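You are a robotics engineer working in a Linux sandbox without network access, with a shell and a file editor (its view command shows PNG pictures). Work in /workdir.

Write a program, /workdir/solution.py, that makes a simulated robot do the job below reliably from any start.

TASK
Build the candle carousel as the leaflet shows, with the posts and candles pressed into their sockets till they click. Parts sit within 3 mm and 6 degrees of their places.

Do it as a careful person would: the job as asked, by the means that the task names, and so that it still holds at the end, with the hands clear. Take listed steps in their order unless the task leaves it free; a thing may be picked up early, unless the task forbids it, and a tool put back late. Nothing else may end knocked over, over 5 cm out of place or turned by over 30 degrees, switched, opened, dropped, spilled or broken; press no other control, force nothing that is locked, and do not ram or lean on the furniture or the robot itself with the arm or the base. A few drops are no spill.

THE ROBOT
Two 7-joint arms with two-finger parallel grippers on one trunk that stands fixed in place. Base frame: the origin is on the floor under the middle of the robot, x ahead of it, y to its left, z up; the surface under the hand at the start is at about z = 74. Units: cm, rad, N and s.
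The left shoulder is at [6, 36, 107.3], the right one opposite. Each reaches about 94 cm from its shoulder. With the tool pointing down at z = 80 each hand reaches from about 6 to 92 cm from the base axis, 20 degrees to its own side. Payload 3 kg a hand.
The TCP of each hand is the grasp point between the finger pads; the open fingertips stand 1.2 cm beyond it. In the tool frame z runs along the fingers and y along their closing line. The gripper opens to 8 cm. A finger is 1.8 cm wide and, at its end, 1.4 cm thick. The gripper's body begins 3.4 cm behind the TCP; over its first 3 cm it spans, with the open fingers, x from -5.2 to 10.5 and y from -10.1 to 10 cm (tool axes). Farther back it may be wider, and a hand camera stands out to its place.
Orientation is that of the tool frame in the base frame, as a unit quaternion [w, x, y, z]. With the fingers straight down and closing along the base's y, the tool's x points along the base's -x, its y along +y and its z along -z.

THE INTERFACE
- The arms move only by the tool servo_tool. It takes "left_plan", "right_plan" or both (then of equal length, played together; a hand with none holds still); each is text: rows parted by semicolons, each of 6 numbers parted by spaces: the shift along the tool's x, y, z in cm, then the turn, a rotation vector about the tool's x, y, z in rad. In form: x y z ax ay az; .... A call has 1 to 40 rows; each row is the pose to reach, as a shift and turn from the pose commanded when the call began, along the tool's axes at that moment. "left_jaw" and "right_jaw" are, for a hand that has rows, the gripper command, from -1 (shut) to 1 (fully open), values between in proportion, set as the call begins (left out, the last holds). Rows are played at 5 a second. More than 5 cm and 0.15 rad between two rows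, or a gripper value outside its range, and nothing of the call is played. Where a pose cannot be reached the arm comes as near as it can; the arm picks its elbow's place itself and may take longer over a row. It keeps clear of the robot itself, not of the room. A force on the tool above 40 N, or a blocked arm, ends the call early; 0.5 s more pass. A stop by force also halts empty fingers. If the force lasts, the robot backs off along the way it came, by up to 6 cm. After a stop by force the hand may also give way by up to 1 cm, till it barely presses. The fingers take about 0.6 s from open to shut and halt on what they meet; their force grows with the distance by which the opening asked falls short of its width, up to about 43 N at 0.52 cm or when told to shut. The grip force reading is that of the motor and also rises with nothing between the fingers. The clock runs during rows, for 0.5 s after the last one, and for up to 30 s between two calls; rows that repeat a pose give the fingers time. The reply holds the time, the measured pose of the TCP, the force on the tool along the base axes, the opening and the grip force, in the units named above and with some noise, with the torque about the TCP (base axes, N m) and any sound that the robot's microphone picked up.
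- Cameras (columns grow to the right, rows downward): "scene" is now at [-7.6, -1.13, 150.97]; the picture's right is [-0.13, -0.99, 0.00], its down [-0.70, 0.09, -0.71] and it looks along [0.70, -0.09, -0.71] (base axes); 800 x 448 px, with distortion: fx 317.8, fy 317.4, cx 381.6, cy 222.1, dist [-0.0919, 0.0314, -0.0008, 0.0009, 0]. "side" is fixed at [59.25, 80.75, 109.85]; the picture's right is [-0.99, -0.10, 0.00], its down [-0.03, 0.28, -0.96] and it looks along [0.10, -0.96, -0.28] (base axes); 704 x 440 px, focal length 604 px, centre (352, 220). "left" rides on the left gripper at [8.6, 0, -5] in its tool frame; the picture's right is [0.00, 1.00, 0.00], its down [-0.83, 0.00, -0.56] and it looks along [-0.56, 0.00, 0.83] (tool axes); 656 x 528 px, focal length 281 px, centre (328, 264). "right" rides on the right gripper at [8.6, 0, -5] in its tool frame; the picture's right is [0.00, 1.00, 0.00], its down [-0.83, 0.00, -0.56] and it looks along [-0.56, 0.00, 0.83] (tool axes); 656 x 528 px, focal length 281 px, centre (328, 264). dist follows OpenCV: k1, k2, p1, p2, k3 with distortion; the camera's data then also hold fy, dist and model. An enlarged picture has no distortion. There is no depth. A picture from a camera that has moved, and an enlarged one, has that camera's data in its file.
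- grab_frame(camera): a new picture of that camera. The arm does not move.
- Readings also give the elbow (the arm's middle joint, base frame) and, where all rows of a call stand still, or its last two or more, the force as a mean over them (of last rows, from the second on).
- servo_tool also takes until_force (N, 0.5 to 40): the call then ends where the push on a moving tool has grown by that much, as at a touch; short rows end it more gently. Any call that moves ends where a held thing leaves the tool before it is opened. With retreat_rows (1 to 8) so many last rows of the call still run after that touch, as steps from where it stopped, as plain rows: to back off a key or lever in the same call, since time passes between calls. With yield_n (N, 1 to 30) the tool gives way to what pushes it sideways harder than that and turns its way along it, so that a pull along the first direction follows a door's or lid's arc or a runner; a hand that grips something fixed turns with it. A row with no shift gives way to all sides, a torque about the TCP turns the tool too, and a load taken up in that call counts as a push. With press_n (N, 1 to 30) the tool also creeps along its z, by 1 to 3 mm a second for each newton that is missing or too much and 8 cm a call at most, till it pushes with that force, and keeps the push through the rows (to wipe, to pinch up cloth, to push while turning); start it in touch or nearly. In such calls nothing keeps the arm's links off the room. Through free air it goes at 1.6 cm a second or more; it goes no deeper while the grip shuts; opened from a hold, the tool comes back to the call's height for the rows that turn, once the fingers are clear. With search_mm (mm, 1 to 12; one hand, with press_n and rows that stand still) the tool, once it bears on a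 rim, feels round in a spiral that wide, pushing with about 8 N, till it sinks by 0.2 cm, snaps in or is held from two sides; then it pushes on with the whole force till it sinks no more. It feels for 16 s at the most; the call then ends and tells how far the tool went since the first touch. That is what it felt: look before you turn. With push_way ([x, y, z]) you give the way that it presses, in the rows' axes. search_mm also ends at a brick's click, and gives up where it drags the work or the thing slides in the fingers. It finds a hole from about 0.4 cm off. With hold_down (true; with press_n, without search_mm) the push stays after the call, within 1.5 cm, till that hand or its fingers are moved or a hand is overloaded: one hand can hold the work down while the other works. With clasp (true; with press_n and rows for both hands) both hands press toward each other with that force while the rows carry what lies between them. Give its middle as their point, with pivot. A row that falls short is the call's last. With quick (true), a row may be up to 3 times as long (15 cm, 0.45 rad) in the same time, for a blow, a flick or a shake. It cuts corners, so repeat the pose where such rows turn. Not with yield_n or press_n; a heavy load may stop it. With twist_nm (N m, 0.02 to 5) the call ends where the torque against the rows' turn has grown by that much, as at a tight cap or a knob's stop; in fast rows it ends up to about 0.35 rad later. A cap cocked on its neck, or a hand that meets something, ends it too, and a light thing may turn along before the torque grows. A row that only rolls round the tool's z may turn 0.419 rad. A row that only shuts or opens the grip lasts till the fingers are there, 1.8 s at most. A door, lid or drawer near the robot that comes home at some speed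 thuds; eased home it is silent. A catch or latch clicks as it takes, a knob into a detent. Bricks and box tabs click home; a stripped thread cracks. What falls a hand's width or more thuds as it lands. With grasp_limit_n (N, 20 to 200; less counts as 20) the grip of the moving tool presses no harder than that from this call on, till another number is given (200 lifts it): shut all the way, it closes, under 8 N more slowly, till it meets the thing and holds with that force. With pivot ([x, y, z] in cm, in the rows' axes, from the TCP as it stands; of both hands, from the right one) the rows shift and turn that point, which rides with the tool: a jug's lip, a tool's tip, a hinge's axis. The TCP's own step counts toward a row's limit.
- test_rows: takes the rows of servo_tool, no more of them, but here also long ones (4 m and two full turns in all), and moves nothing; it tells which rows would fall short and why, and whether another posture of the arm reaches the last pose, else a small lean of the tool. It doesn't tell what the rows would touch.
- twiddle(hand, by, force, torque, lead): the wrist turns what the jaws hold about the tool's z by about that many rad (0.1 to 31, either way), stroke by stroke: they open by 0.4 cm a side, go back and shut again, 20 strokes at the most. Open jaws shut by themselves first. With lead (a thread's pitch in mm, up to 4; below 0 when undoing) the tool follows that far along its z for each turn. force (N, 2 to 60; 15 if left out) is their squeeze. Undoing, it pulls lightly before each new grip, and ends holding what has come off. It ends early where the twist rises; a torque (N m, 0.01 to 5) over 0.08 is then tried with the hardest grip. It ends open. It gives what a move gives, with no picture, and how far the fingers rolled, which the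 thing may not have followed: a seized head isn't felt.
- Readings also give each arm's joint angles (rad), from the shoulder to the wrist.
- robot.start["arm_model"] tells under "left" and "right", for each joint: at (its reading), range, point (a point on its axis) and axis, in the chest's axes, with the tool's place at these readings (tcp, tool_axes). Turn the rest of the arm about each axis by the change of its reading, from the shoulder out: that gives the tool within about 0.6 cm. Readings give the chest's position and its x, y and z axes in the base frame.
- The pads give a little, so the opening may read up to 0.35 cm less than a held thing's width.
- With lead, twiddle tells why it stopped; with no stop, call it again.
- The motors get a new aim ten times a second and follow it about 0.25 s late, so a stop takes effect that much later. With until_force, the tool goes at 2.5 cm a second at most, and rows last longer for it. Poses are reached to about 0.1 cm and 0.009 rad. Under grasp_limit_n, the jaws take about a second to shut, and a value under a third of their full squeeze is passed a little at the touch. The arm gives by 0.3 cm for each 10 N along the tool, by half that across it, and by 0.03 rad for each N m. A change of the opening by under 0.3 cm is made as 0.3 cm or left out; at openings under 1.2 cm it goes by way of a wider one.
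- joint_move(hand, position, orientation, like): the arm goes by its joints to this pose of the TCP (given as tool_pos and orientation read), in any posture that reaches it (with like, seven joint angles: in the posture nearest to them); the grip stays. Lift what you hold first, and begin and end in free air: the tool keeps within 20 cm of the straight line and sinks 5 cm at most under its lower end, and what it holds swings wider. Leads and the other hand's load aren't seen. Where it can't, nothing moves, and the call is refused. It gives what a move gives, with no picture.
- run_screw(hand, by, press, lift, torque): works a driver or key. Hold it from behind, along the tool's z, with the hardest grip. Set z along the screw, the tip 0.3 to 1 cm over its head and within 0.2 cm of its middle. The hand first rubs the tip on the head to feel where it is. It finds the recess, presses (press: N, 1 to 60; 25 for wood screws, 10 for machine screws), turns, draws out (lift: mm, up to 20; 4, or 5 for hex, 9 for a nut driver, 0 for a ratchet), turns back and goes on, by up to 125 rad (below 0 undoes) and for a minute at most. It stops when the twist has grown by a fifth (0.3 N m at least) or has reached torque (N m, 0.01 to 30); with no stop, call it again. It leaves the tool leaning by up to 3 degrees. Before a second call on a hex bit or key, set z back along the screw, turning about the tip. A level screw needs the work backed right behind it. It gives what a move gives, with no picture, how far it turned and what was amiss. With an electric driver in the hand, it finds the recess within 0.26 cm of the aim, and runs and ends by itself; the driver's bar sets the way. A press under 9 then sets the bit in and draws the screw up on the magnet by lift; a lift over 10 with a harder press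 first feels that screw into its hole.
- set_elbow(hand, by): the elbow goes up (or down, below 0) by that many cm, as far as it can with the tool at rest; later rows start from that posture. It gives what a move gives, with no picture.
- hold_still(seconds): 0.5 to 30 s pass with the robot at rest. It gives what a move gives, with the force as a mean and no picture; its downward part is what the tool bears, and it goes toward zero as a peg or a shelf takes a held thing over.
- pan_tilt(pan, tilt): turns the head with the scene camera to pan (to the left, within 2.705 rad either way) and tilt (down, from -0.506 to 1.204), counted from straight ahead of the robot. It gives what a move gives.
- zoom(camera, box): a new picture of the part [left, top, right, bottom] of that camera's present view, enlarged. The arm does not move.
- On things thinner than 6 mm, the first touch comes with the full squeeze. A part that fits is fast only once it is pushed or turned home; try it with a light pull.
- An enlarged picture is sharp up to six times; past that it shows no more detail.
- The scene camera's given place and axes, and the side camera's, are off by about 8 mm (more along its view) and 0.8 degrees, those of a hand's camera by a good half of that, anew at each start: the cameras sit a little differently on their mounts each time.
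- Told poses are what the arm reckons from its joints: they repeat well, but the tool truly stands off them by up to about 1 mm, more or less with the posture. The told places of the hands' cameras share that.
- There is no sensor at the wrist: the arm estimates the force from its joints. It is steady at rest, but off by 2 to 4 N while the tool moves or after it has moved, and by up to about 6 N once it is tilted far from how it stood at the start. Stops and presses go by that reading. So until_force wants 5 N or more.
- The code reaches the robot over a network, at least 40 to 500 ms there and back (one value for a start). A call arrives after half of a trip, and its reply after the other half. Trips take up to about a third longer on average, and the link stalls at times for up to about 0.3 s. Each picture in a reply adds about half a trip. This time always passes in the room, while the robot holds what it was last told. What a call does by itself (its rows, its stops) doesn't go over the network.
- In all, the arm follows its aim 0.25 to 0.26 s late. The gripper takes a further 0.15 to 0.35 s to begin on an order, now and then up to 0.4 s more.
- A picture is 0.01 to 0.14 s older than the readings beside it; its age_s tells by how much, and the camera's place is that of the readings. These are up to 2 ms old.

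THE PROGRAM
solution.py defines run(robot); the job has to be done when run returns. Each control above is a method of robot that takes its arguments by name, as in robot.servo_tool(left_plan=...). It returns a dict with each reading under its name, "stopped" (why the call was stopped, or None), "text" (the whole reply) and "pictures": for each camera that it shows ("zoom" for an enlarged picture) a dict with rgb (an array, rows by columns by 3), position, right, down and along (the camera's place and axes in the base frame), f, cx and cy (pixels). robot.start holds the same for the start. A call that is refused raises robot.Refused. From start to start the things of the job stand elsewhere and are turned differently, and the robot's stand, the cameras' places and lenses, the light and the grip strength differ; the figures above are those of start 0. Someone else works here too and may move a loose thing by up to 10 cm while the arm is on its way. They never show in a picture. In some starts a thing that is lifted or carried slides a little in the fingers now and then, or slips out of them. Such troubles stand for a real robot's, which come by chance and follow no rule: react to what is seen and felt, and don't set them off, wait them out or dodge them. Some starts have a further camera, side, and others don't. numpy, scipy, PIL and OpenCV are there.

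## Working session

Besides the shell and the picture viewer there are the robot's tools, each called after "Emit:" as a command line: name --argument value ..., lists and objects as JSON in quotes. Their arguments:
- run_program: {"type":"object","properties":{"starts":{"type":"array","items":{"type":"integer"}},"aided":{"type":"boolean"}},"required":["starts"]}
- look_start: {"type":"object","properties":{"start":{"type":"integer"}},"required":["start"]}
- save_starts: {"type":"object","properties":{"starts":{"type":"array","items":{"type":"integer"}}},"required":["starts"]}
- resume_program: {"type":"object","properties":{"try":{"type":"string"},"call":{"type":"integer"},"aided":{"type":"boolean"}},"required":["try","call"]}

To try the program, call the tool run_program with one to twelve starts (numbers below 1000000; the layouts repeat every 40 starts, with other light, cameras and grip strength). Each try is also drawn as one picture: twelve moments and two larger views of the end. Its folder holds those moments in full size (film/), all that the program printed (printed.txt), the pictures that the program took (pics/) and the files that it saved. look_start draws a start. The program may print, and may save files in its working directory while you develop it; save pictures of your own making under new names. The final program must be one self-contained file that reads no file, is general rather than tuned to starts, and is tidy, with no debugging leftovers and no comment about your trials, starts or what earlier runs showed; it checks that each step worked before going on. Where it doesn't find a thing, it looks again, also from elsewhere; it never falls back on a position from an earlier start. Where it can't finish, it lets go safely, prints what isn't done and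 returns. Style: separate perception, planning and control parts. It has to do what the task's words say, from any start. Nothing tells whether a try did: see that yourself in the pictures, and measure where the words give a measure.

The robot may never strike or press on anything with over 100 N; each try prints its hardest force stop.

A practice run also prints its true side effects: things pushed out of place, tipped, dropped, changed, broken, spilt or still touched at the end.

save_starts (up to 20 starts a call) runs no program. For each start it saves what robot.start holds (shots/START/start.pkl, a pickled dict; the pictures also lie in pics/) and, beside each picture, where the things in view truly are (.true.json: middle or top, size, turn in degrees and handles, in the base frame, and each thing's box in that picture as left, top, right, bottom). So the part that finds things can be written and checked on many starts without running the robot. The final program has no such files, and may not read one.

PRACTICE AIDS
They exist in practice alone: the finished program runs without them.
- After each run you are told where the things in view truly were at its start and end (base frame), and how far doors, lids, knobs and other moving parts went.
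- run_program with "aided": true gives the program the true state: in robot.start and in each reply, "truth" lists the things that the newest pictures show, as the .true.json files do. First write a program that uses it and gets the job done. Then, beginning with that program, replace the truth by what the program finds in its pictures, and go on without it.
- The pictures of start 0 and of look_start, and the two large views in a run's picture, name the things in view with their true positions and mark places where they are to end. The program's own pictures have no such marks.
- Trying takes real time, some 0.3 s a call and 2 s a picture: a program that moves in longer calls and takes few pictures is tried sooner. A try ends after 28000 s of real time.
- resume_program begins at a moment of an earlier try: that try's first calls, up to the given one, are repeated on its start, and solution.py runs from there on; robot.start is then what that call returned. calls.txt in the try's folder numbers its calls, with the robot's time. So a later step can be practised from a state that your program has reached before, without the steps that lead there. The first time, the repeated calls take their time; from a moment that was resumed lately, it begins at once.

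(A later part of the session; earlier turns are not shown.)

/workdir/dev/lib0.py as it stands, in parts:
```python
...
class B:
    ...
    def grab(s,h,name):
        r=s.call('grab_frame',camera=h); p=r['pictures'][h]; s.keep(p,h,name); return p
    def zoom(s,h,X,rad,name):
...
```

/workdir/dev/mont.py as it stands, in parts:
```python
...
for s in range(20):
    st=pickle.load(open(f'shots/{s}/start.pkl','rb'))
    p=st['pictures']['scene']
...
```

View /workdir/view/a.png

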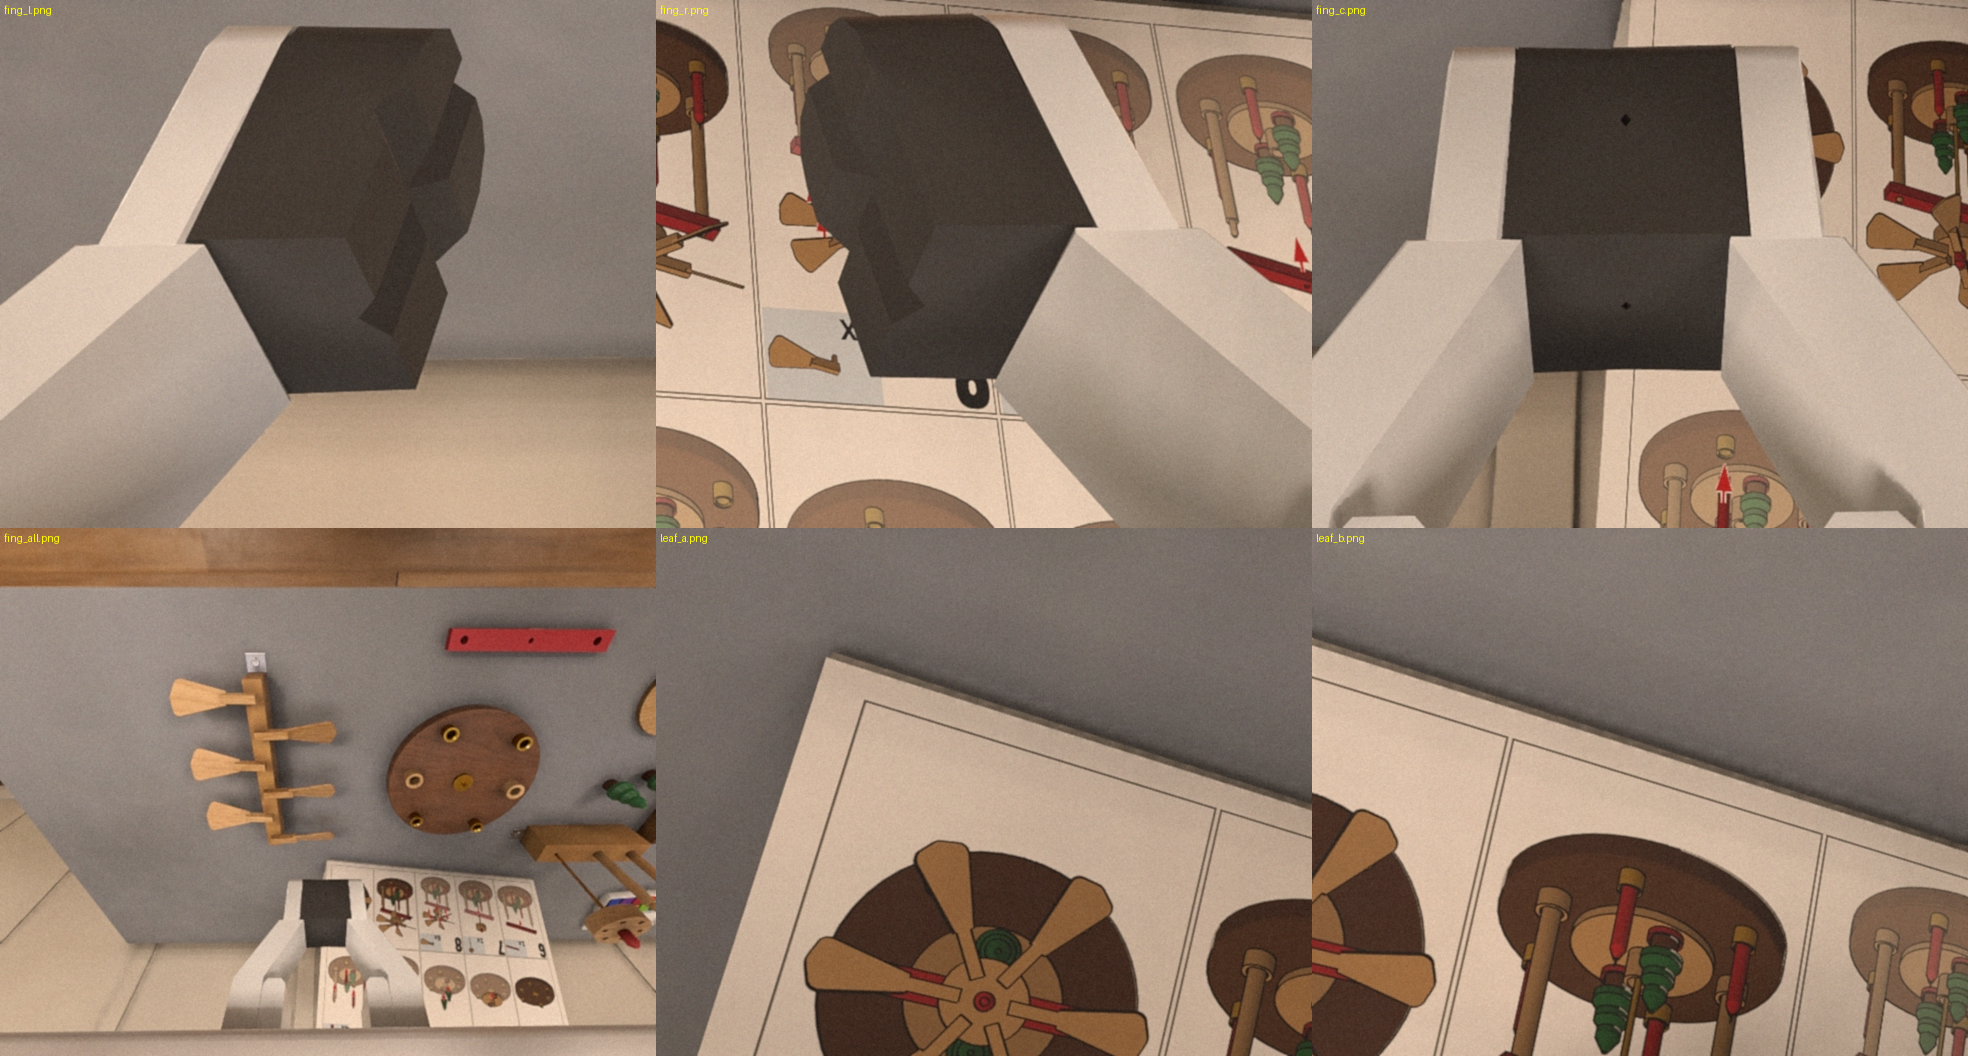

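View /workdir/view/b.png

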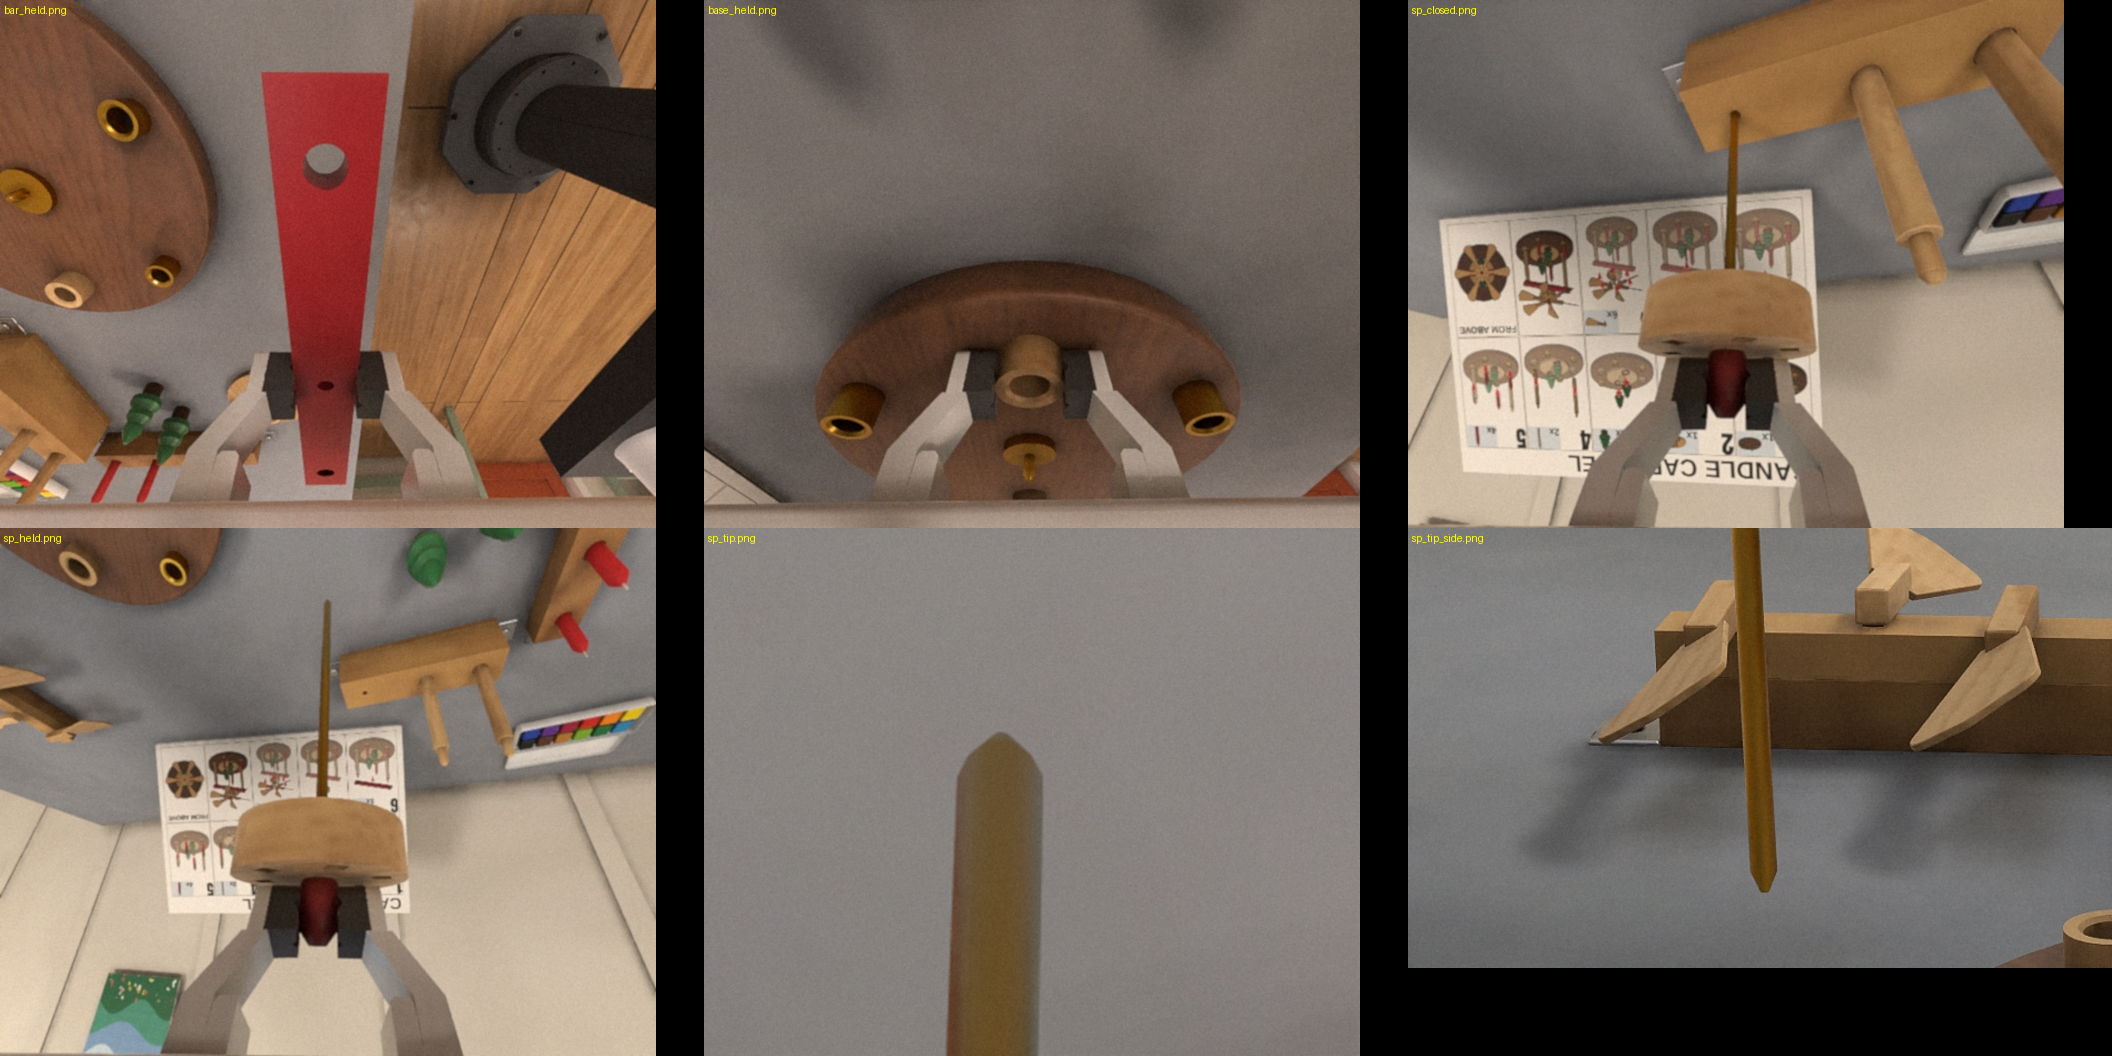

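```bash
mkdir -p /workdir/dev/src; cd /workdir/dev/src; cat > a_geom.py <<'EOF'
"""Builds the candle carousel as its leaflet shows.

The file has five parts: geometry, the shapes of the things, perception, planning and control,
followed by the job itself. Lengths are in cm, angles in rad, poses are 4 x 4 matrices.
"""
import itertools
import math

import cv2
import numpy as np
from scipy.spatial import ConvexHull
from scipy.spatial.transform import Rotation

# ======================================================================================
# Geometry
# ======================================================================================

DEG = math.pi / 180
EX, EY, EZ = np.eye(3)


def unit(v):
    v = np.asarray(v, float)
    return v / np.maximum(np.linalg.norm(v, axis=-1, keepdims=True), 1e-12)


def wrap(angle, period=2 * math.pi):
    return (angle + period / 2) % period - period / 2


def rot(vector):
    """Rotation matrix of a rotation vector."""
    return cv2.Rodrigues(np.asarray(vector, float))[0]


def rotvec(matrix):
    return Rotation.from_matrix(matrix[:3, :3]).as_rotvec()


def swing(a, b):
    """The smallest rotation vector that turns direction a into direction b."""
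    axis = np.cross(a, b)
    return unit(axis) * math.atan2(np.linalg.norm(axis), np.dot(a, b))


def pose(position=(0, 0, 0), rotation=None):
    result = np.eye(4)
    result[:3, 3] = position
    if rotation is not None:
        result[:3, :3] = rotation
    return result


def flat(x, y, z, yaw=0.0):
    """An upright pose."""
    return pose((x, y, z), rot(EZ * yaw))


def inv(frame):
    return pose(-frame[:3, :3].T @ frame[:3, 3], frame[:3, :3].T)


def apply(frame, points):
    return np.asarray(points, float) @ frame[:3, :3].T + frame[:3, 3]


def shifted(frame, shift):
    return pose(frame[:3, 3] + shift, frame[:3, :3])


def turned(frame, vector, about):
    """The frame after a turn by a rotation vector about a point."""
    matrix = rot(vector)
    return pose(about + matrix @ (frame[:3, 3] - about), matrix @ frame[:3, :3])


def yaw_of(frame):
    return math.atan2(frame[1, 0] - frame[0, 1], frame[0, 0] + frame[1, 1])


def lean_of(frame):
    """Angle between the frame's z and the vertical."""
    return math.acos(np.clip(frame[2, 2], -1, 1))


def tool_axes(heading, tilt=0.0):
    """Fingers down, tipped by tilt toward heading; the hand's camera looks toward heading."""
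    return rot(EZ * heading) @ rot(-EY * tilt) @ np.diag([-1.0, 1.0, -1.0])


EOF
cat > b_solids.py <<'EOF'
# ======================================================================================
# Shapes
# ======================================================================================

class Edges:
    """Sample points on edges, with their tangents and the normals of the two faces that meet."""

    def __init__(self, point, tangent, normal_a, normal_b, colour):
        count = len(point)
        self.point = np.reshape(point, (-1, 3))
        self.tangent, self.normal_a, self.normal_b = (
            np.broadcast_to(v, (count, 3)) for v in (tangent, normal_a, normal_b))
        self.colour = np.broadcast_to(colour, count)

    def fields(self):
        return self.point, self.tangent, self.normal_a, self.normal_b, self.colour

    def take(self, which):
        return Edges(*(field[which] for field in self.fields()))

    def moved(self, frame):
        turn = frame[:3, :3].T
        return Edges(apply(frame, self.point), self.tangent @ turn, self.normal_a @ turn,
                     self.normal_b @ turn, self.colour)

    @staticmethod
    def join(many):
        many = [NO_EDGES, *many]
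        return Edges(*(np.concatenate(field) for field in zip(*(e.fields() for e in many))))


NO_EDGES = Edges(np.zeros((0, 3)), EX, EX, EX, 0)
SAMPLE_STEP = 0.15


def spread(length, step=SAMPLE_STEP, most=40):
    """Evenly spread fractions of a length, clear of its two ends."""
    count = int(np.clip(length / step, 1, most))
    return (np.arange(count) + 0.5) / count


def line_edge(start, end, normal_a, normal_b, colour):
    start, end = np.asarray(start, float), np.asarray(end, float)
    along = spread(np.linalg.norm(end - start))[:, None]
    return Edges(start + along * (end - start), unit(end - start), normal_a, normal_b, colour)


def circle_edge(centre, radius, normal_a, normal_b, colour):
    """A level circle; each normal is given as (radial, vertical)."""
    angle = 2 * math.pi * spread(max(2 * math.pi * radius, 2.4), most=90)
    radial = np.c_[np.cos(angle), np.sin(angle), 0 * angle]
    return Edges(centre + radius * radial, np.cross(EZ, radial),
                 normal_a[0] * radial + normal_a[1] * EZ,
                 normal_b[0] * radial + normal_b[1] * EZ, colour)


class Lathe:
    """A turned solid. Its profile runs in (radius, height) from its foot up and over its top."""
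    CELL = 0.02

    def __init__(self, profile, colour, at=(0, 0)):
        self.profile = np.array(profile, float)
        self.colour = colour
        self.at = np.array([*at, 0.0])
        run = np.diff(self.profile, axis=0)
        self.normals = unit(np.c_[run[:, 1], -run[:, 0]])
        radius, low, high = self.profile[:, 0].max(), *np.sort(self.profile[:, 1])[[0, -1]]
        self.bounds = self.at + [[-radius, -radius, low], [radius, radius, high]]
        cells = np.round((self.profile - [0, low]) / self.CELL).astype(np.int32)
        self.mask = np.zeros(cells.max(0)[::-1] + 2, np.uint8)
        cv2.fillPoly(self.mask, [cells], 1)
        self.corners = Edges.join(
            circle_edge(self.at + z * EZ, r, a, b, colour)
            for (r, z), a, b in zip(self.profile[1:], self.normals, self.normals[1:])
            if a[0] * b[1] - a[1] * b[0] > 0.1 and r > 0.1)

    def contains(self, points):
        local = points - self.at
        column = np.round(np.hypot(local[:, 0], local[:, 1]) / self.CELL).astype(int)
        row = np.round((local[:, 2] - self.bounds[0, 2]) / self.CELL).astype(int)
        return self.mask[np.clip(row, -1, len(self.mask) - 1),
                         np.minimum(column, self.mask.shape[1] - 1)] > 0

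    def edges(self, eye):
        """The corners, and the lines where the curved faces turn away from the eye."""
        found = [self.corners]
        x, y, height = eye - self.at
        for start, end, (out, up) in zip(self.profile, self.profile[1:], self.normals):
            if out < 0.05:
                continue
            cosine = (start[0] - up * (height - start[1]) / out) / max(math.hypot(x, y), 1e-6)
            if abs(cosine) < 1:
                for angle in math.atan2(y, x) + math.acos(cosine) * np.array([-1, 1]):
                    radial = np.array([math.cos(angle), math.sin(angle), 0])
                    normal = out * radial + up * EZ
                    ends = [self.at + r * radial + z * EZ for r, z in (start, end)]
                    found.append(line_edge(*ends, normal, normal, self.colour))
        return Edges.join(found)

    def surface(self, step):
        points = []
        for start, end in zip(self.profile, self.profile[1:]):
            for share in np.r_[0, spread(np.linalg.norm(end - start), step)]:
                r, z = start + share * (end - start)
                angle = 2 * math.pi * spread(2 * math.pi * r, min(step, r + 0.01), most=90)
                points.append(self.at + np.c_[r * np.cos(angle), r * np.sin(angle), z + 0 * angle])
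        return np.concatenate(points)


class Block:
    """A convex solid, given by its corners."""

    def __init__(self, corners, colour):
        corners = np.array(corners, float)
        hull = ConvexHull(corners)
        self.colour = colour
        self.triangles = corners[hull.simplices]
        self.planes = np.unique(hull.equations.round(6), axis=0)
        self.bounds = np.array([corners.min(0), corners.max(0)])
        normals = hull.equations[:, :3]
        self.corners = Edges.join(
            line_edge(*corners[np.delete(hull.simplices[face], side)], normals[face],
                      normals[other], colour)
            for face, others in enumerate(hull.neighbors) for side, other in enumerate(others)
            if face < other and normals[face] @ normals[other] < 0.995)

    @staticmethod
    def box(xs, ys, zs, colour):
        return Block(list(itertools.product(xs, ys, zs)), colour)

    def distance(self, points):
        """A lower bound of each point's distance from the solid, below zero inside it."""
        return (points @ self.planes[:, :3].T + self.planes[:, 3]).max(-1)

    def contains(self, points):
        return self.distance(points) < 0

    def edges(self, eye):
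        return self.corners

    def surface(self, step):
        points = []
        for a, b, c in self.triangles:
            count = math.ceil(max(np.linalg.norm(b - a), np.linalg.norm(c - a)) / step)
            i, j = np.triu_indices(count + 1)
            points.append(a + np.outer(i, b - a) / count + np.outer(count - j, c - a) / count)
        return np.concatenate(points)


def thinned(points, step):
    return points[np.unique(np.floor(points / step), axis=0, return_index=True)[1]]


class Shape:
    """Solids, the rims of holes in them, and solids that take up room but give no usable edges."""

    def __init__(self, solids, rims=(), plain=(), step=0.4):
        self.drawn = list(solids)
        self.solids = [*solids, *plain]
        self.rims = Edges.join(rims)
        self.cloud = thinned(np.concatenate([s.surface(step) for s in self.solids]), step)
        low = np.min([s.bounds[0] for s in self.solids], axis=0)
        high = np.max([s.bounds[1] for s in self.solids], axis=0)
        self.bounds = np.array([low, high])
        self.middle = (low + high) / 2
        self.radius = np.linalg.norm(high - low) / 2

    def edges(self, eye):
        return Edges.join([self.rims, *(solid.edges(eye) for solid in self.drawn)])

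    def hides(self, points, eye):
        """Which of the points lie behind the shape as seen from the eye."""
        hidden = np.zeros(len(points), bool)
        length = np.linalg.norm(eye - points, axis=1)
        way = (eye - points) / length[:, None]
        way[np.abs(way) < 1e-9] = 1e-9
        for solid in self.solids:
            low, high = (solid.bounds[:, None] - points) / way
            enter = np.maximum(np.minimum(low, high).max(1), 0.12)
            leave = np.minimum(np.maximum(low, high).min(1), length)
            rays = np.flatnonzero((enter < leave) & ~hidden)
            if len(rays):
                along = enter[rays, None] + np.outer(leave[rays] - enter[rays], spread(2.4))
                probes = points[rays, None] + along[..., None] * way[rays, None]
                hidden[rays] = solid.contains(probes.reshape(-1, 3)).reshape(len(rays), -1).any(1)
        return hidden


class Thing:
    """A shape at a pose in the base frame."""

    def __init__(self, name, shape, at):
        self.name, self.shape, self.at = name, shape, at

    def point(self, *local):
        return apply(self.at, local)

    @property
    def middle(self):
        return apply(self.at, self.shape.middle)

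    @property
    def cloud(self):
        return apply(self.at, self.shape.cloud)

    def hides(self, points, eye):
        back = inv(self.at)
        return self.shape.hides(apply(back, points), apply(back, eye))


EOF
cd /workdir; cat > dev/col.py <<'EOF'
import pickle, numpy as np
import matplotlib
EOF
python3 -c "import matplotlib; print(matplotlib.__version__)"; python3 -c "import cv2,scipy,numpy; print(cv2.__version__,scipy.__version__,numpy.__version__)"; pip list 2>/dev/null | head -40
```

```text
4.12.0 1.16.1 2.3.5Traceback (most recent call last):
  File "<string>", line 1, in <module>
    import matplotlib; print(matplotlib.__version__)
    ^^^^^^^^^^^^^^^^^
ModuleNotFoundError: No module named 'matplotlib'
```

```bash
cd /workdir; cat > dev/col.py <<'EOF'
import pickle, json, glob, numpy as np, cv2
def proj(p,X):
    v=np.atleast_2d(X)-p['position']; x=v@p['right']/(v@p['along']); y=v@p['down']/(v@p['along'])
    if 'dist' in p:
        k1,k2,p1,p2,k3=p['dist']; r=x*x+y*y; g=1+k1*r+k2*r*r; x,y=x*g+2*p1*x*y+p2*(r+2*x*x),y*g+p1*(r+2*y*y)+2*p2*x*y
    return np.c_[p['cx']+p['f']*x,p['cy']+p.get('fy',p['f'])*y]
out=np.full((900,1800,3),255,np.uint8)
for ci,cam in enumerate(['left','right']):
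  for s in range(20):
    st=pickle.load(open(f'shots/{s}/start.pkl','rb')); p=st['pictures'][cam]; im=p['rgb'].astype(float); H,W=im.shape[:2]
    g=np.array([[x,y,74] for x in np.arange(55,90,1.) for y in np.arange(-50,45,1.)]); uv=proj(p,g).round().astype(int)
    ok=(uv[:,0]>=0)&(uv[:,0]<W)&(uv[:,1]>=0)&(uv[:,1]<340)
    if ok.sum()<600: continue
    t=np.median(im[uv[ok,1],uv[ok,0]],0); print(cam,s,t)
    im=cv2.GaussianBlur(im,(0,0),0.7)
    T=json.load(open(f'shots/{s}/pics/000_{cam}.true.json'))['things']
    for th in T:
        b=th['box']; c=im[max(b[1],0):b[3],max(b[0],0):b[2]].reshape(-1,3)
        if len(c)==0: continue
        c=c[np.random.randint(len(c),size=150)]
        n=c/t*128; a=np.log((n[:,0]+4)/(n[:,1]+4)); bb=np.log((n[:,2]+4)/(n[:,1]+4))
        for A,B,k in zip(a,bb,n):
            cv2.circle(out,(int(ci*900+350+A*300),int(200-B*400)),1,np.clip(k[::-1],0,255).tolist(),-1)
  for A in np.arange(-1,1.8,.2): cv2.putText(out,'%.1f'%A,(int(ci*900+335+A*300),15),0,.4,(0,0,0)); cv2.line(out,(int(ci*900+350+A*300),18),(int(ci*900+350+A*300),30),(0,0,0))
  for B in np.arange(-1.6,.5,.2): cv2.putText(out,'%.1f'%B,(ci*900,int(204-B*400)),0,.4,(0,0,0))
cv2.imwrite('view/a.png',out)
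EOF
python3 dev/col.py
```

```text
left 0 [120. 112. 107.]Traceback (most recent call last):
  File "/workdir/dev/col.py", line 18, in <module>
    b=th['box']; c=im[max(b[1],0):b[3],max(b[0],0):b[2]].reshape(-1,3)
      ~~^^^^^^^
KeyError: 'box'
```

View /workdir/view/a.png

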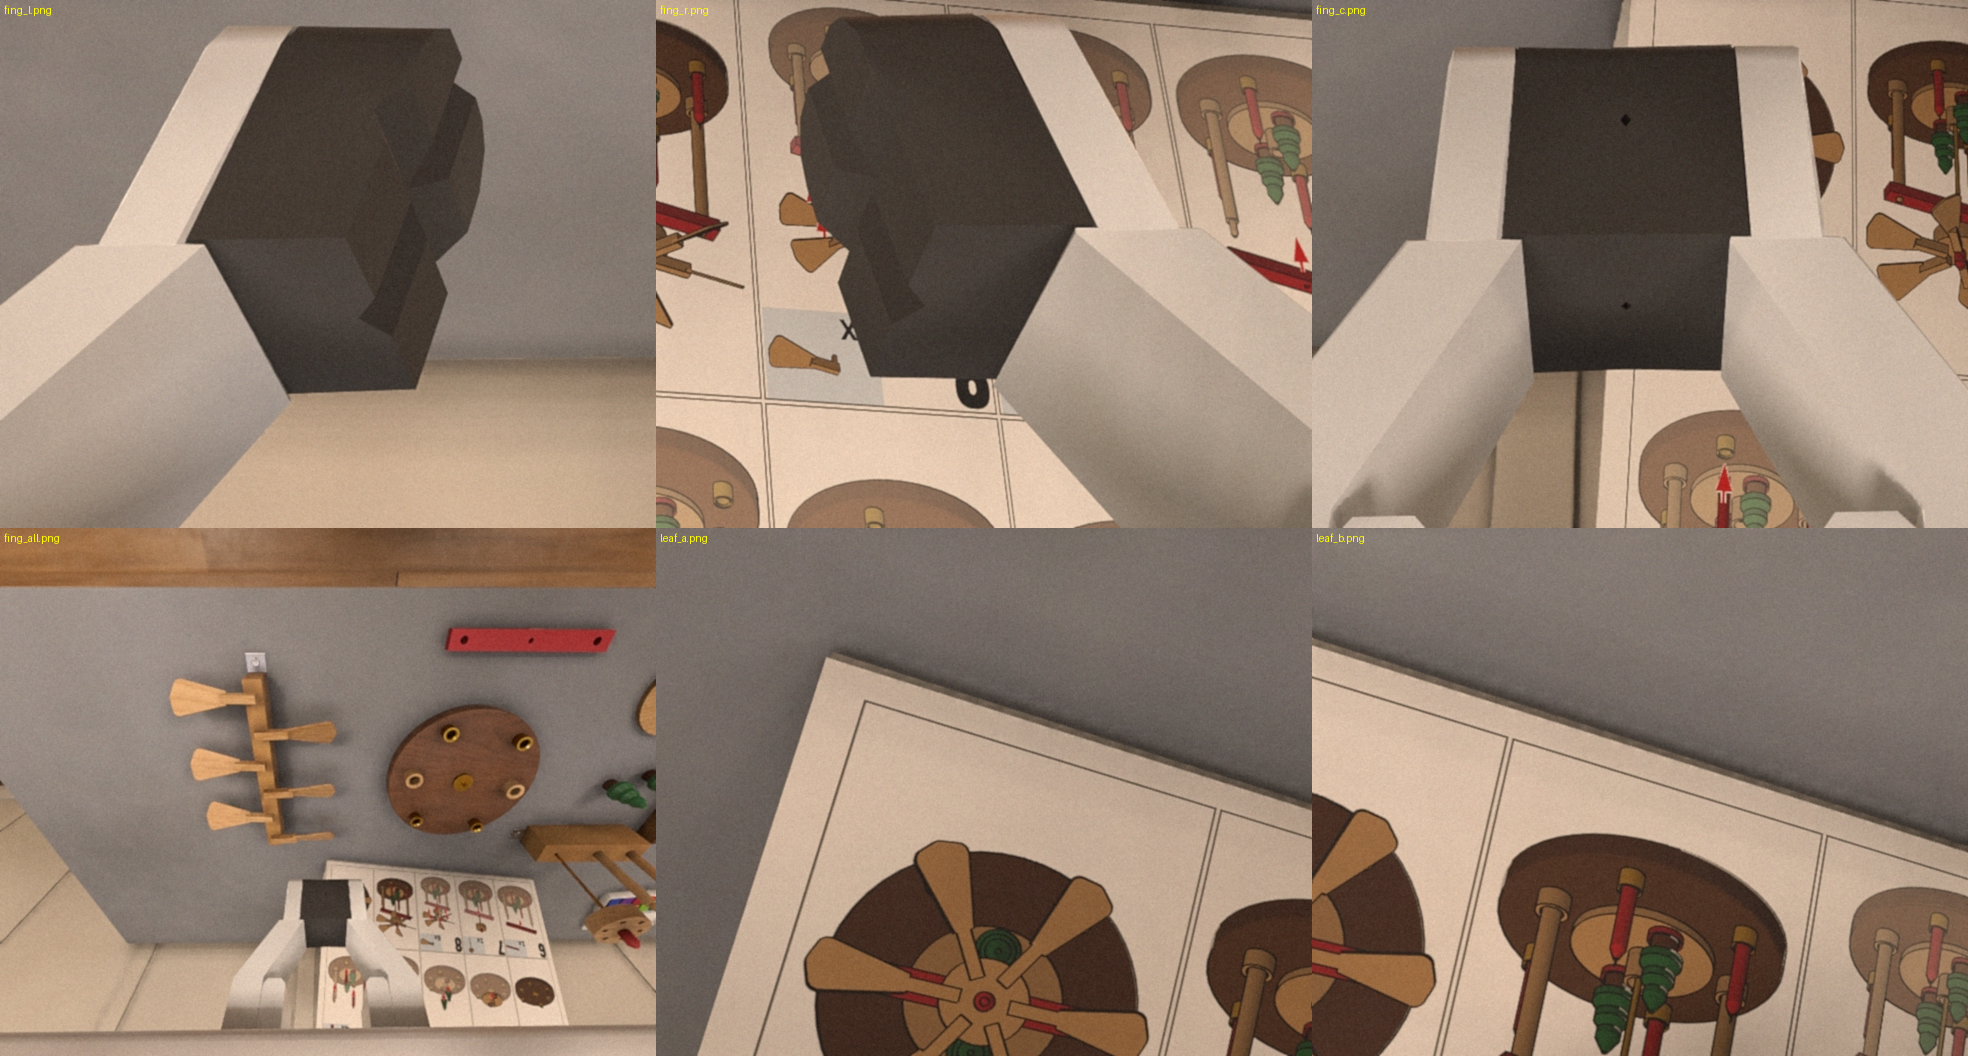

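```bash
cd /workdir; sed -i "s/        b=th\['box'\];/        if 'box' not in th: continue\n        b=th['box'];/" dev/col.py; python3 dev/col.py | tr '\n' ' '
```

```text
left 0 [120. 112. 107.] left 2 [119. 120. 122.] left 3 [134. 132. 132.] left 5 [118. 116. 117.] left 6 [127. 126. 125.] left 7 [115. 114. 114.] left 8 [132. 123. 117.] left 9 [136. 133. 133.] left 10 [146. 140. 135.] left 11 [98. 95. 93.] left 12 [122. 124. 122.] left 13 [140. 125. 120.] left 14 [124. 112. 107.] left 15 [143. 136. 133.] left 17 [142. 136. 131.] left 18 [127. 127. 127.] right 0 [135. 120. 110.] right 1 [135. 130. 129.] right 2 [121. 119. 117.] right 3 [120. 119. 119.] right 4 [127. 123. 120.] right 5 [132. 133. 130.] right 6 [132.  124.  116.5] right 7 [141. 142. 141.] right 8 [119. 123. 124.] right 9 [120. 116. 116.] right 10 [124. 118. 113.] right 11 [112. 102.  95.] right 12 [125. 121. 119.] right 13 [127. 121. 118.] right 14 [115. 115. 115.] right 15 [121. 117. 113.] right 17 [131. 124. 117.] right 18 [132. 130. 129.] 
```

View /workdir/view/a.png

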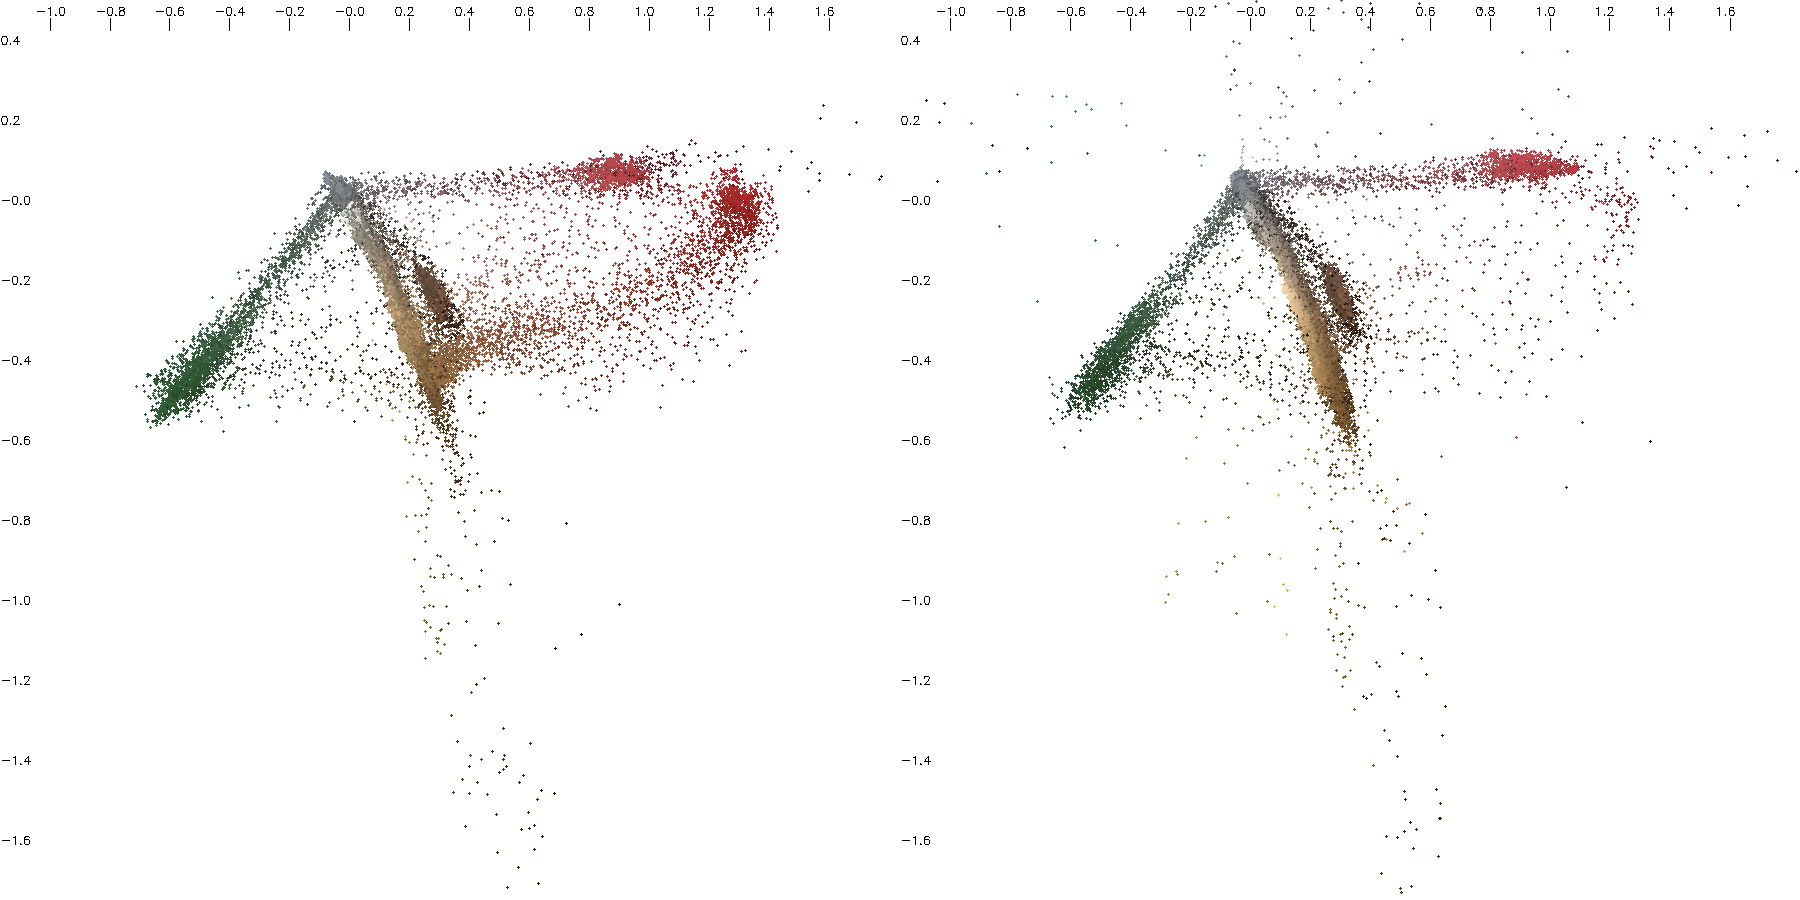

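```bash
cd /workdir/dev/src; cat > f_kin.py <<'EOF'
class Chain:
    """The joints of one arm."""
    ELBOW, SWIVEL, ROLL = 3, 2, 6
    STRETCHED = 0.47    # the elbow's reading when the arm is straight

    def __init__(self, model, chest):
        self.zero = np.array(model["at"])
        self.low, self.high = np.array(model["range"]).T
        self.points = apply(chest, model["point"])
        self.axes = unit(model["axis"]) @ chest[:3, :3].T
        self.tool = chest @ pose(model["tcp"], np.array(model["tool_axes"]).T)

    def forward(self, joints):
        """The tool's pose, and a point and the direction of each joint's axis."""
        turn, shift = np.eye(3), np.zeros(3)
        points, axes = np.empty((7, 3)), np.empty((7, 3))
        for i, change in enumerate(joints - self.zero):
            points[i], axes[i] = turn @ self.points[i] + shift, turn @ self.axes[i]
            turn = turn @ rot(self.axes[i] * change)
            shift = points[i] - turn @ self.points[i]
        return pose(shift, turn) @ self.tool, points, axes

    def solve(self, goal, seed):
        """Joint angles near the seed that reach the goal, whatever the limits; None if too far."""
        joints = np.array(seed, float)
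        for _ in range(30):
            tool, points, axes = self.forward(joints)
            error = np.r_[(goal[:3, 3] - tool[:3, 3]) / 30,
                          cv2.Rodrigues(goal[:3, :3] @ tool[:3, :3].T)[0].ravel()]
            size = np.linalg.norm(error)
            if size < 1e-3:
                return joints
            jacobian = np.vstack([np.cross(axes, tool[:3, 3] - points).T / 30, axes.T])
            jacobian[:, self.SWIVEL] *= 0.1
            step = jacobian.T @ np.linalg.solve(jacobian @ jacobian.T + 1e-4 * np.eye(6), error)
            step[self.SWIVEL] *= 0.1
            joints += step * min(1, 0.5 / np.abs(step).max())
            joints[self.ELBOW] = max(joints[self.ELBOW], self.STRETCHED + 0.02)
        return None

    def room(self, joints):
        """How far the joints are from their limits and the arm from being straight."""
        if joints is None:
            return -1.0
        return min((joints - self.low).min(), (self.high - joints).min(),
                   joints[self.ELBOW] - self.STRETCHED)


def route(start, goal, long_way=False):
    """The straight way between two tool poses as a function of 0..1, with its length and turn."""
    tip = swing(start[:3, 2], goal[:3, 2])
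    twist = yaw_of((rot(tip) @ start[:3, :3]).T @ goal[:3, :3])
    if long_way:
        twist -= math.copysign(2 * math.pi, twist)
    shift = goal[:3, 3] - start[:3, 3]

    def at(share):
        return pose(start[:3, 3] + share * shift,
                    rot(share * tip) @ start[:3, :3] @ rot(share * twist * EZ))

    return at, np.linalg.norm(shift), np.linalg.norm(tip) + abs(twist)


EOF
cd /workdir; cat > dev/lib1.py <<'EOF'
import pickle
from PIL import Image
CAM=pose((8.65,0,-5.07),np.array([[0,1,0],[-.8261,0,-.5635],[-.5635,0,.8261]]).T)
class B:
    def __init__(s,robot):
        s.r=robot; s.last=robot.start
        chest=pose(robot.start['chest position'],np.array(robot.start['chest axes']).T)
        s.ch={h:Chain(robot.start['arm_model'][h],chest) for h in('left','right')}
    def pose(s,h):
        q=s.last[h+'_orientation']; return pose(s.last[h+'_tool_pos'],Rotation.from_quat([*q[1:],q[0]]).as_matrix())
    def q(s,h): return np.array(s.last[h+'_joint angles'])
    def call(s,name,**k):
        r=getattr(s.r,name)(**k)
        if 'left_tool_pos' in r: s.last=r
        return r
    def go(s,h,G,step=3.5,astep=0.13,jaw=None,hold=1,**k):
        best=None
        for lw in(False,True):
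            at,L,A=route(s.pose(h),G,lw); q=s.q(h); room=9
            for u in np.linspace(0,1,9)[1:]:
                q=s.ch[h].solve(at(u),q); room=min(room,s.ch[h].room(q))
                if q is None: break
            if best is None or (room>best[0] and best[0]<0.03): best=(room,at,L,A,q)
            if room>0.03: break
        room,at,L,A,q=best
        n=max(1,math.ceil(L/step),math.ceil(A/astep)); P=[at((i+1)/n) for i in range(n)]+[G]*hold
        while P:
            m=20 if A>2.6 else 40; C,P=P[:m],P[m:]; S=inv(s.pose(h))
            rows=[np.r_[(S@T)[:3,3],rotvec(S@T)] for T in C]
            a={h+'_plan':';'.join(' '.join('%.4f'%v for v in r) for r in rows)}
            if jaw is not None: a[h+'_jaw']=jaw
            r=s.call('servo_tool',**a,**k)
        T=s.pose(h)
        print(h[0],np.round(G[:3,3],1),'e',np.round(T[:3,3]-G[:3,3],2),np.round(rotvec(T@inv(G))/DEG,1),'room %.2f'%room,'q',np.round(s.q(h),2),'dq',None if q is None else np.round(s.q(h)-q,2),'F',r[h+'_ft_force'],'gap',r[h+'_finger_gap'],r['stopped'] or '')
        ex=[l for l in r['text'].split('\n') if not l.startswith(('t:','left_','right_','chest','head','left joints','right joints'))]
        if ex: print('   TEXT',ex)
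        return r
    def mv(s,h,p,yaw,tilt=0,**k): return s.go(h,pose(p,tool_axes(yaw*DEG,tilt*DEG)),**k)
    def jaw(s,h,j,**k): return s.go(h,s.pose(h),jaw=j,hold=5,**k)
    def keep(s,r,p,h,name):
        Image.fromarray(p['rgb']).save(name+'.png')
        pickle.dump(dict(p,tools={k:s.pose(k) for k in('left','right')},gaps={k:s.last[k+'_finger_gap'] for k in('left','right')},cam=h,truth=r.get('truth')),open(name+'.pkl','wb'))
    def grab(s,h,name):
        r=s.call('grab_frame',camera=h); p=r['pictures'][h]; s.keep(r,p,h,name); return p
    def zoom(s,h,X,rad,name):
        if h in('left','right'):
            C=s.pose(h)@CAM; rt,dn,al,c=C[:3].T; f,cx,cy,W,H=280.6,328,264,656,528
        else:
            P=s.r.start['pictures'][h]; c,al,dn,rt,f,cx,cy=[P[k] for k in('position','along','down','right','f','cx','cy')]; H,W=P['rgb'].shape[:2]
        v=np.array(X)-c; z=v@al; u=cx+f*(v@rt)/z; w=cy+f*(v@dn)/z; hh=min(f*rad/z,H/2); hw=hh*W/H
        u=np.clip(u,hw,W-hw); w=np.clip(w,hh,H-hh)
        r=s.call('zoom',camera=h,box=[float(u-hw),float(w-hh),float(u+hw),float(w+hh)]); p=r['pictures']['zoom']; s.keep(r,p,h,name); return p
    def look(s,h,X,dist,yaw,tilt,**k):
        R=tool_axes(yaw*DEG,tilt*DEG); p=np.array(X)-R@CAM[:3,2]*dist-R@CAM[:3,3]
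        return s.go(h,pose(p,R),**k)
EOF
cat > dev/e3.py <<'EOF'
def run(robot):
    b=B(robot)
    b.mv('right',[62,-40,105],0); b.mv('left',[62,40,105],0)
    b.zoom('scene',[75,0,76],30,'over'); b.grab('scene','scene_raw')
    b.mv('right',[58.4,-1.9,90],90,jaw=0); b.mv('right',[58.4,-1.9,75.45],90,step=2); b.jaw('right',-1)
    b.mv('right',[58.4,-1.9,90],90); b.mv('right',[65,-10,96],90)
    b.look('left',[65,-5,95],24,-50,50); b.zoom('left',[65,-6,95.5],7,'bar_obs'); b.zoom('left',[65,-10,101],10,'hand_a')
    b.mv('left',[62,40,105],0)
    b.mv('right',[62,-55,88],90); b.mv('right',[62,-55,75.5],90,step=2); b.jaw('right',0); b.mv('right',[62,-55,90],90)
    a=np.radians(-97); c=np.array([76.7,-5.1]); s=c+7.6*np.array([np.cos(a),np.sin(a)])
    b.mv('right',[*s,90],83); b.mv('right',[*s,77.5],83,step=2); b.jaw('right',-1)
    a=np.radians(-35); c=np.array([65,-2]); s=c+7.6*np.array([np.cos(a),np.sin(a)])
    b.mv('right',[*s,77.5],145,step=1,astep=0.06); b.jaw('right',0); b.mv('right',[*s,92],145,jaw=0)
    X=[65,-2,76.5]
    for h in('right','left'):
        b.jaw(h,1)
        for i,(yaw,tilt) in enumerate([(0,0),(0,25),(0,-20),(90,0),(-90,0),(170 if h=='right' else -170,0)] if h=='right' else [(0,0),(0,25),(0,-20),(-90,0),(-170,0),(70,0)]):
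            b.look(h,X,27,yaw,tilt); b.zoom(h,X,11.5,f'cal_{h}_{i}')
        p=b.pose(h); b.zoom(h,apply(p,[0,-4.3,.3]),1.8,f'fl_{h}'); b.zoom(h,apply(p,[0,4.3,.3]),1.8,f'fr_{h}')
        b.jaw(h,-1); b.zoom(h,apply(p,[0,0,.3]),1.8,f'fc_{h}'); b.jaw(h,1)
        if h=='right': b.mv(h,[62,-40,105],0)
    X=[64.8,21.4,75.5]
    b.look('left',X,22,0,-30); b.zoom('left',X,6.5,'tt_a')
    b.look('left',X,22,-90,20); b.zoom('left',X,6,'tt_c')
    b.look('left',[77.7,22,77],22,0,20); b.zoom('left',[77.7,22,77],4.5,'tree_a'); b.grab('left','racks_a')
    b.look('left',[75,32,79],24,25,25); b.zoom('left',[70.2,32,79],4.5,'candle_a'); b.grab('left','racks_b')
    b.mv('left',[72,25,104],0,0); b.mv('left',[82,25,104],0,0); b.grab('left','racks_c')
    # candle
    b.mv('left',[70.2,32,90],0,15,jaw=-0.2); b.mv('left',[70.2,32,79.5],0,15,step=2); b.jaw('left',-1); b.mv('left',[70.2,32,84],0,15,step=1)
    b.mv('left',[68,10,100],-20,15); b.grab('left','candle_held'); b.zoom('left',[68,10,97],3,'candle_held_z')
    b.look('right',[68,10,98],22,45,52); b.zoom('right',[68,10,98.5],4,'candle_obs'); b.zoom('right',[68,10,104],10,'hand_b')
    b.mv('left',[68,10,100],-45,0); b.zoom('right',[66,12,104],10,'hand_c')
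    b.mv('left',[70.2,32,86],0,15); b.mv('left',[70.2,32,79.5],0,15,step=1,until_force=6); b.jaw('left',-0.2); b.mv('left',[70.2,32,100],0,15)
    # post
    b.mv('left',[89,24.7,95],-8,25); b.mv('left',[89,24.7,87],-8,25,step=2); b.jaw('left',-1); b.mv('left',[89,24.7,93],-8,25,step=1)
    b.mv('left',[80,24.7,104],-8,25); b.mv('left',[68,10,104],-20,25); b.grab('left','post_held'); b.zoom('left',[68,10,93],2.5,'post_held_z'); b.zoom('right',[68,10,93],2.5,'post_obs');  b.zoom('right',[68,10,99.5],8.5,'post_obs2')
    b.mv('left',[80,24.7,104],-8,25); b.mv('left',[89,24.7,93],-8,25); b.mv('left',[89,24.7,87],-8,25,step=1,until_force=6); b.jaw('left',-0.2); b.mv('left',[87,24.7,96],-8,25)
    b.mv('right',[62,-35,105],0)
    # turntable
    b.mv('left',[64.8,21.4,96],-77); b.mv('left',[64.8,21.4,76.5],-77,step=2,jaw=0); b.jaw('left',-1); b.mv('left',[64.8,21.4,90],-77); b.grab('left','tt_held')
    b.mv('left',[68,10,100],-77+20,0); b.mv('left',[74,5,100],-57,50)
    b.look('right',[74,5,100],24,50,55); b.zoom('right',[74.5,4,99],6,'tt_under')
    b.mv('right',[62,-35,105],0)
    b.mv('left',[64.8,21.4,90],-77); b.mv('left',[64.8,21.4,76.5],-77,step=2); b.jaw('left',0); b.mv('left',[64.8,21.4,100],-77)
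    # vane
    b.look('right',[68,-33.5,77.5],24,0,-25); b.zoom('right',[68,-33.5,77.5],9,'vane_a'); b.grab('right','vane_all')
    b.look('right',[68.4,-31,78],20,-90,15); b.zoom('right',[68.4,-29,77.7],5,'vane_b')
    b.look('right',[64,-37,78],20,90,15); b.zoom('right',[64,-38,77.7],5,'vane_c')
    b.mv('right',[64,-35.6,90],-90,jaw=-0.4); b.grab('right','vane_pre')
    b.mv('right',[64,-35.6,78.7],-90,step=2); b.jaw('right',-1); b.grab('right','vane_closed')
    b.mv('right',[64,-35.6,82],-90,step=0.5); b.mv('right',[64,-35.6,92],-90); b.grab('right','vane_held')
    b.zoom('right',apply(b.pose('right'),[1.5,0,1]),2.2,'vane_held_z')
    b.mv('right',[68,-12,98],-90)
    b.look('left',[68,-11,97.5],24,-50,54); b.zoom('left',[68,-14.5,97.5],5,'vane_obs'); b.zoom('left',[68,-10,97],2,'vane_obs2')
    b.mv('right',[68,-12,98],-60); b.zoom('left',[68.5,-13.5,97.5],4,'vane_obs3')
    b.mv('right',[68,-12,98],30); b.zoom('left',[69.5,-11,97.5],5,'vane_obs4'); b.zoom('left',[66.5,-13,97],2,'vane_obs5')
    b.mv('right',[64,-35.6,95],-90); b.mv('right',[64,-35.6,82],-90); b.mv('right',[64,-35.6,78.7],-90,step=0.5,until_force=6); b.jaw('right',-0.4); b.mv('right',[64,-35.6,95],-90)
    b.mv('left',[70,20,104],-15); b.look('left',[89.1,12.4,92],20,-15,15); b.zoom('left',[89.1,12.4,92],4,'hub_a')
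    b.look('left',[89.1,12.4,92],22,-45,40); b.zoom('left',[89.1,12.4,91],5,'hub_b'); b.grab('left','racks_d')
EOF
cat dev/src/a_geom.py dev/src/f_kin.py dev/lib1.py dev/e3.py > solution.py
```

```text
(no output)
```

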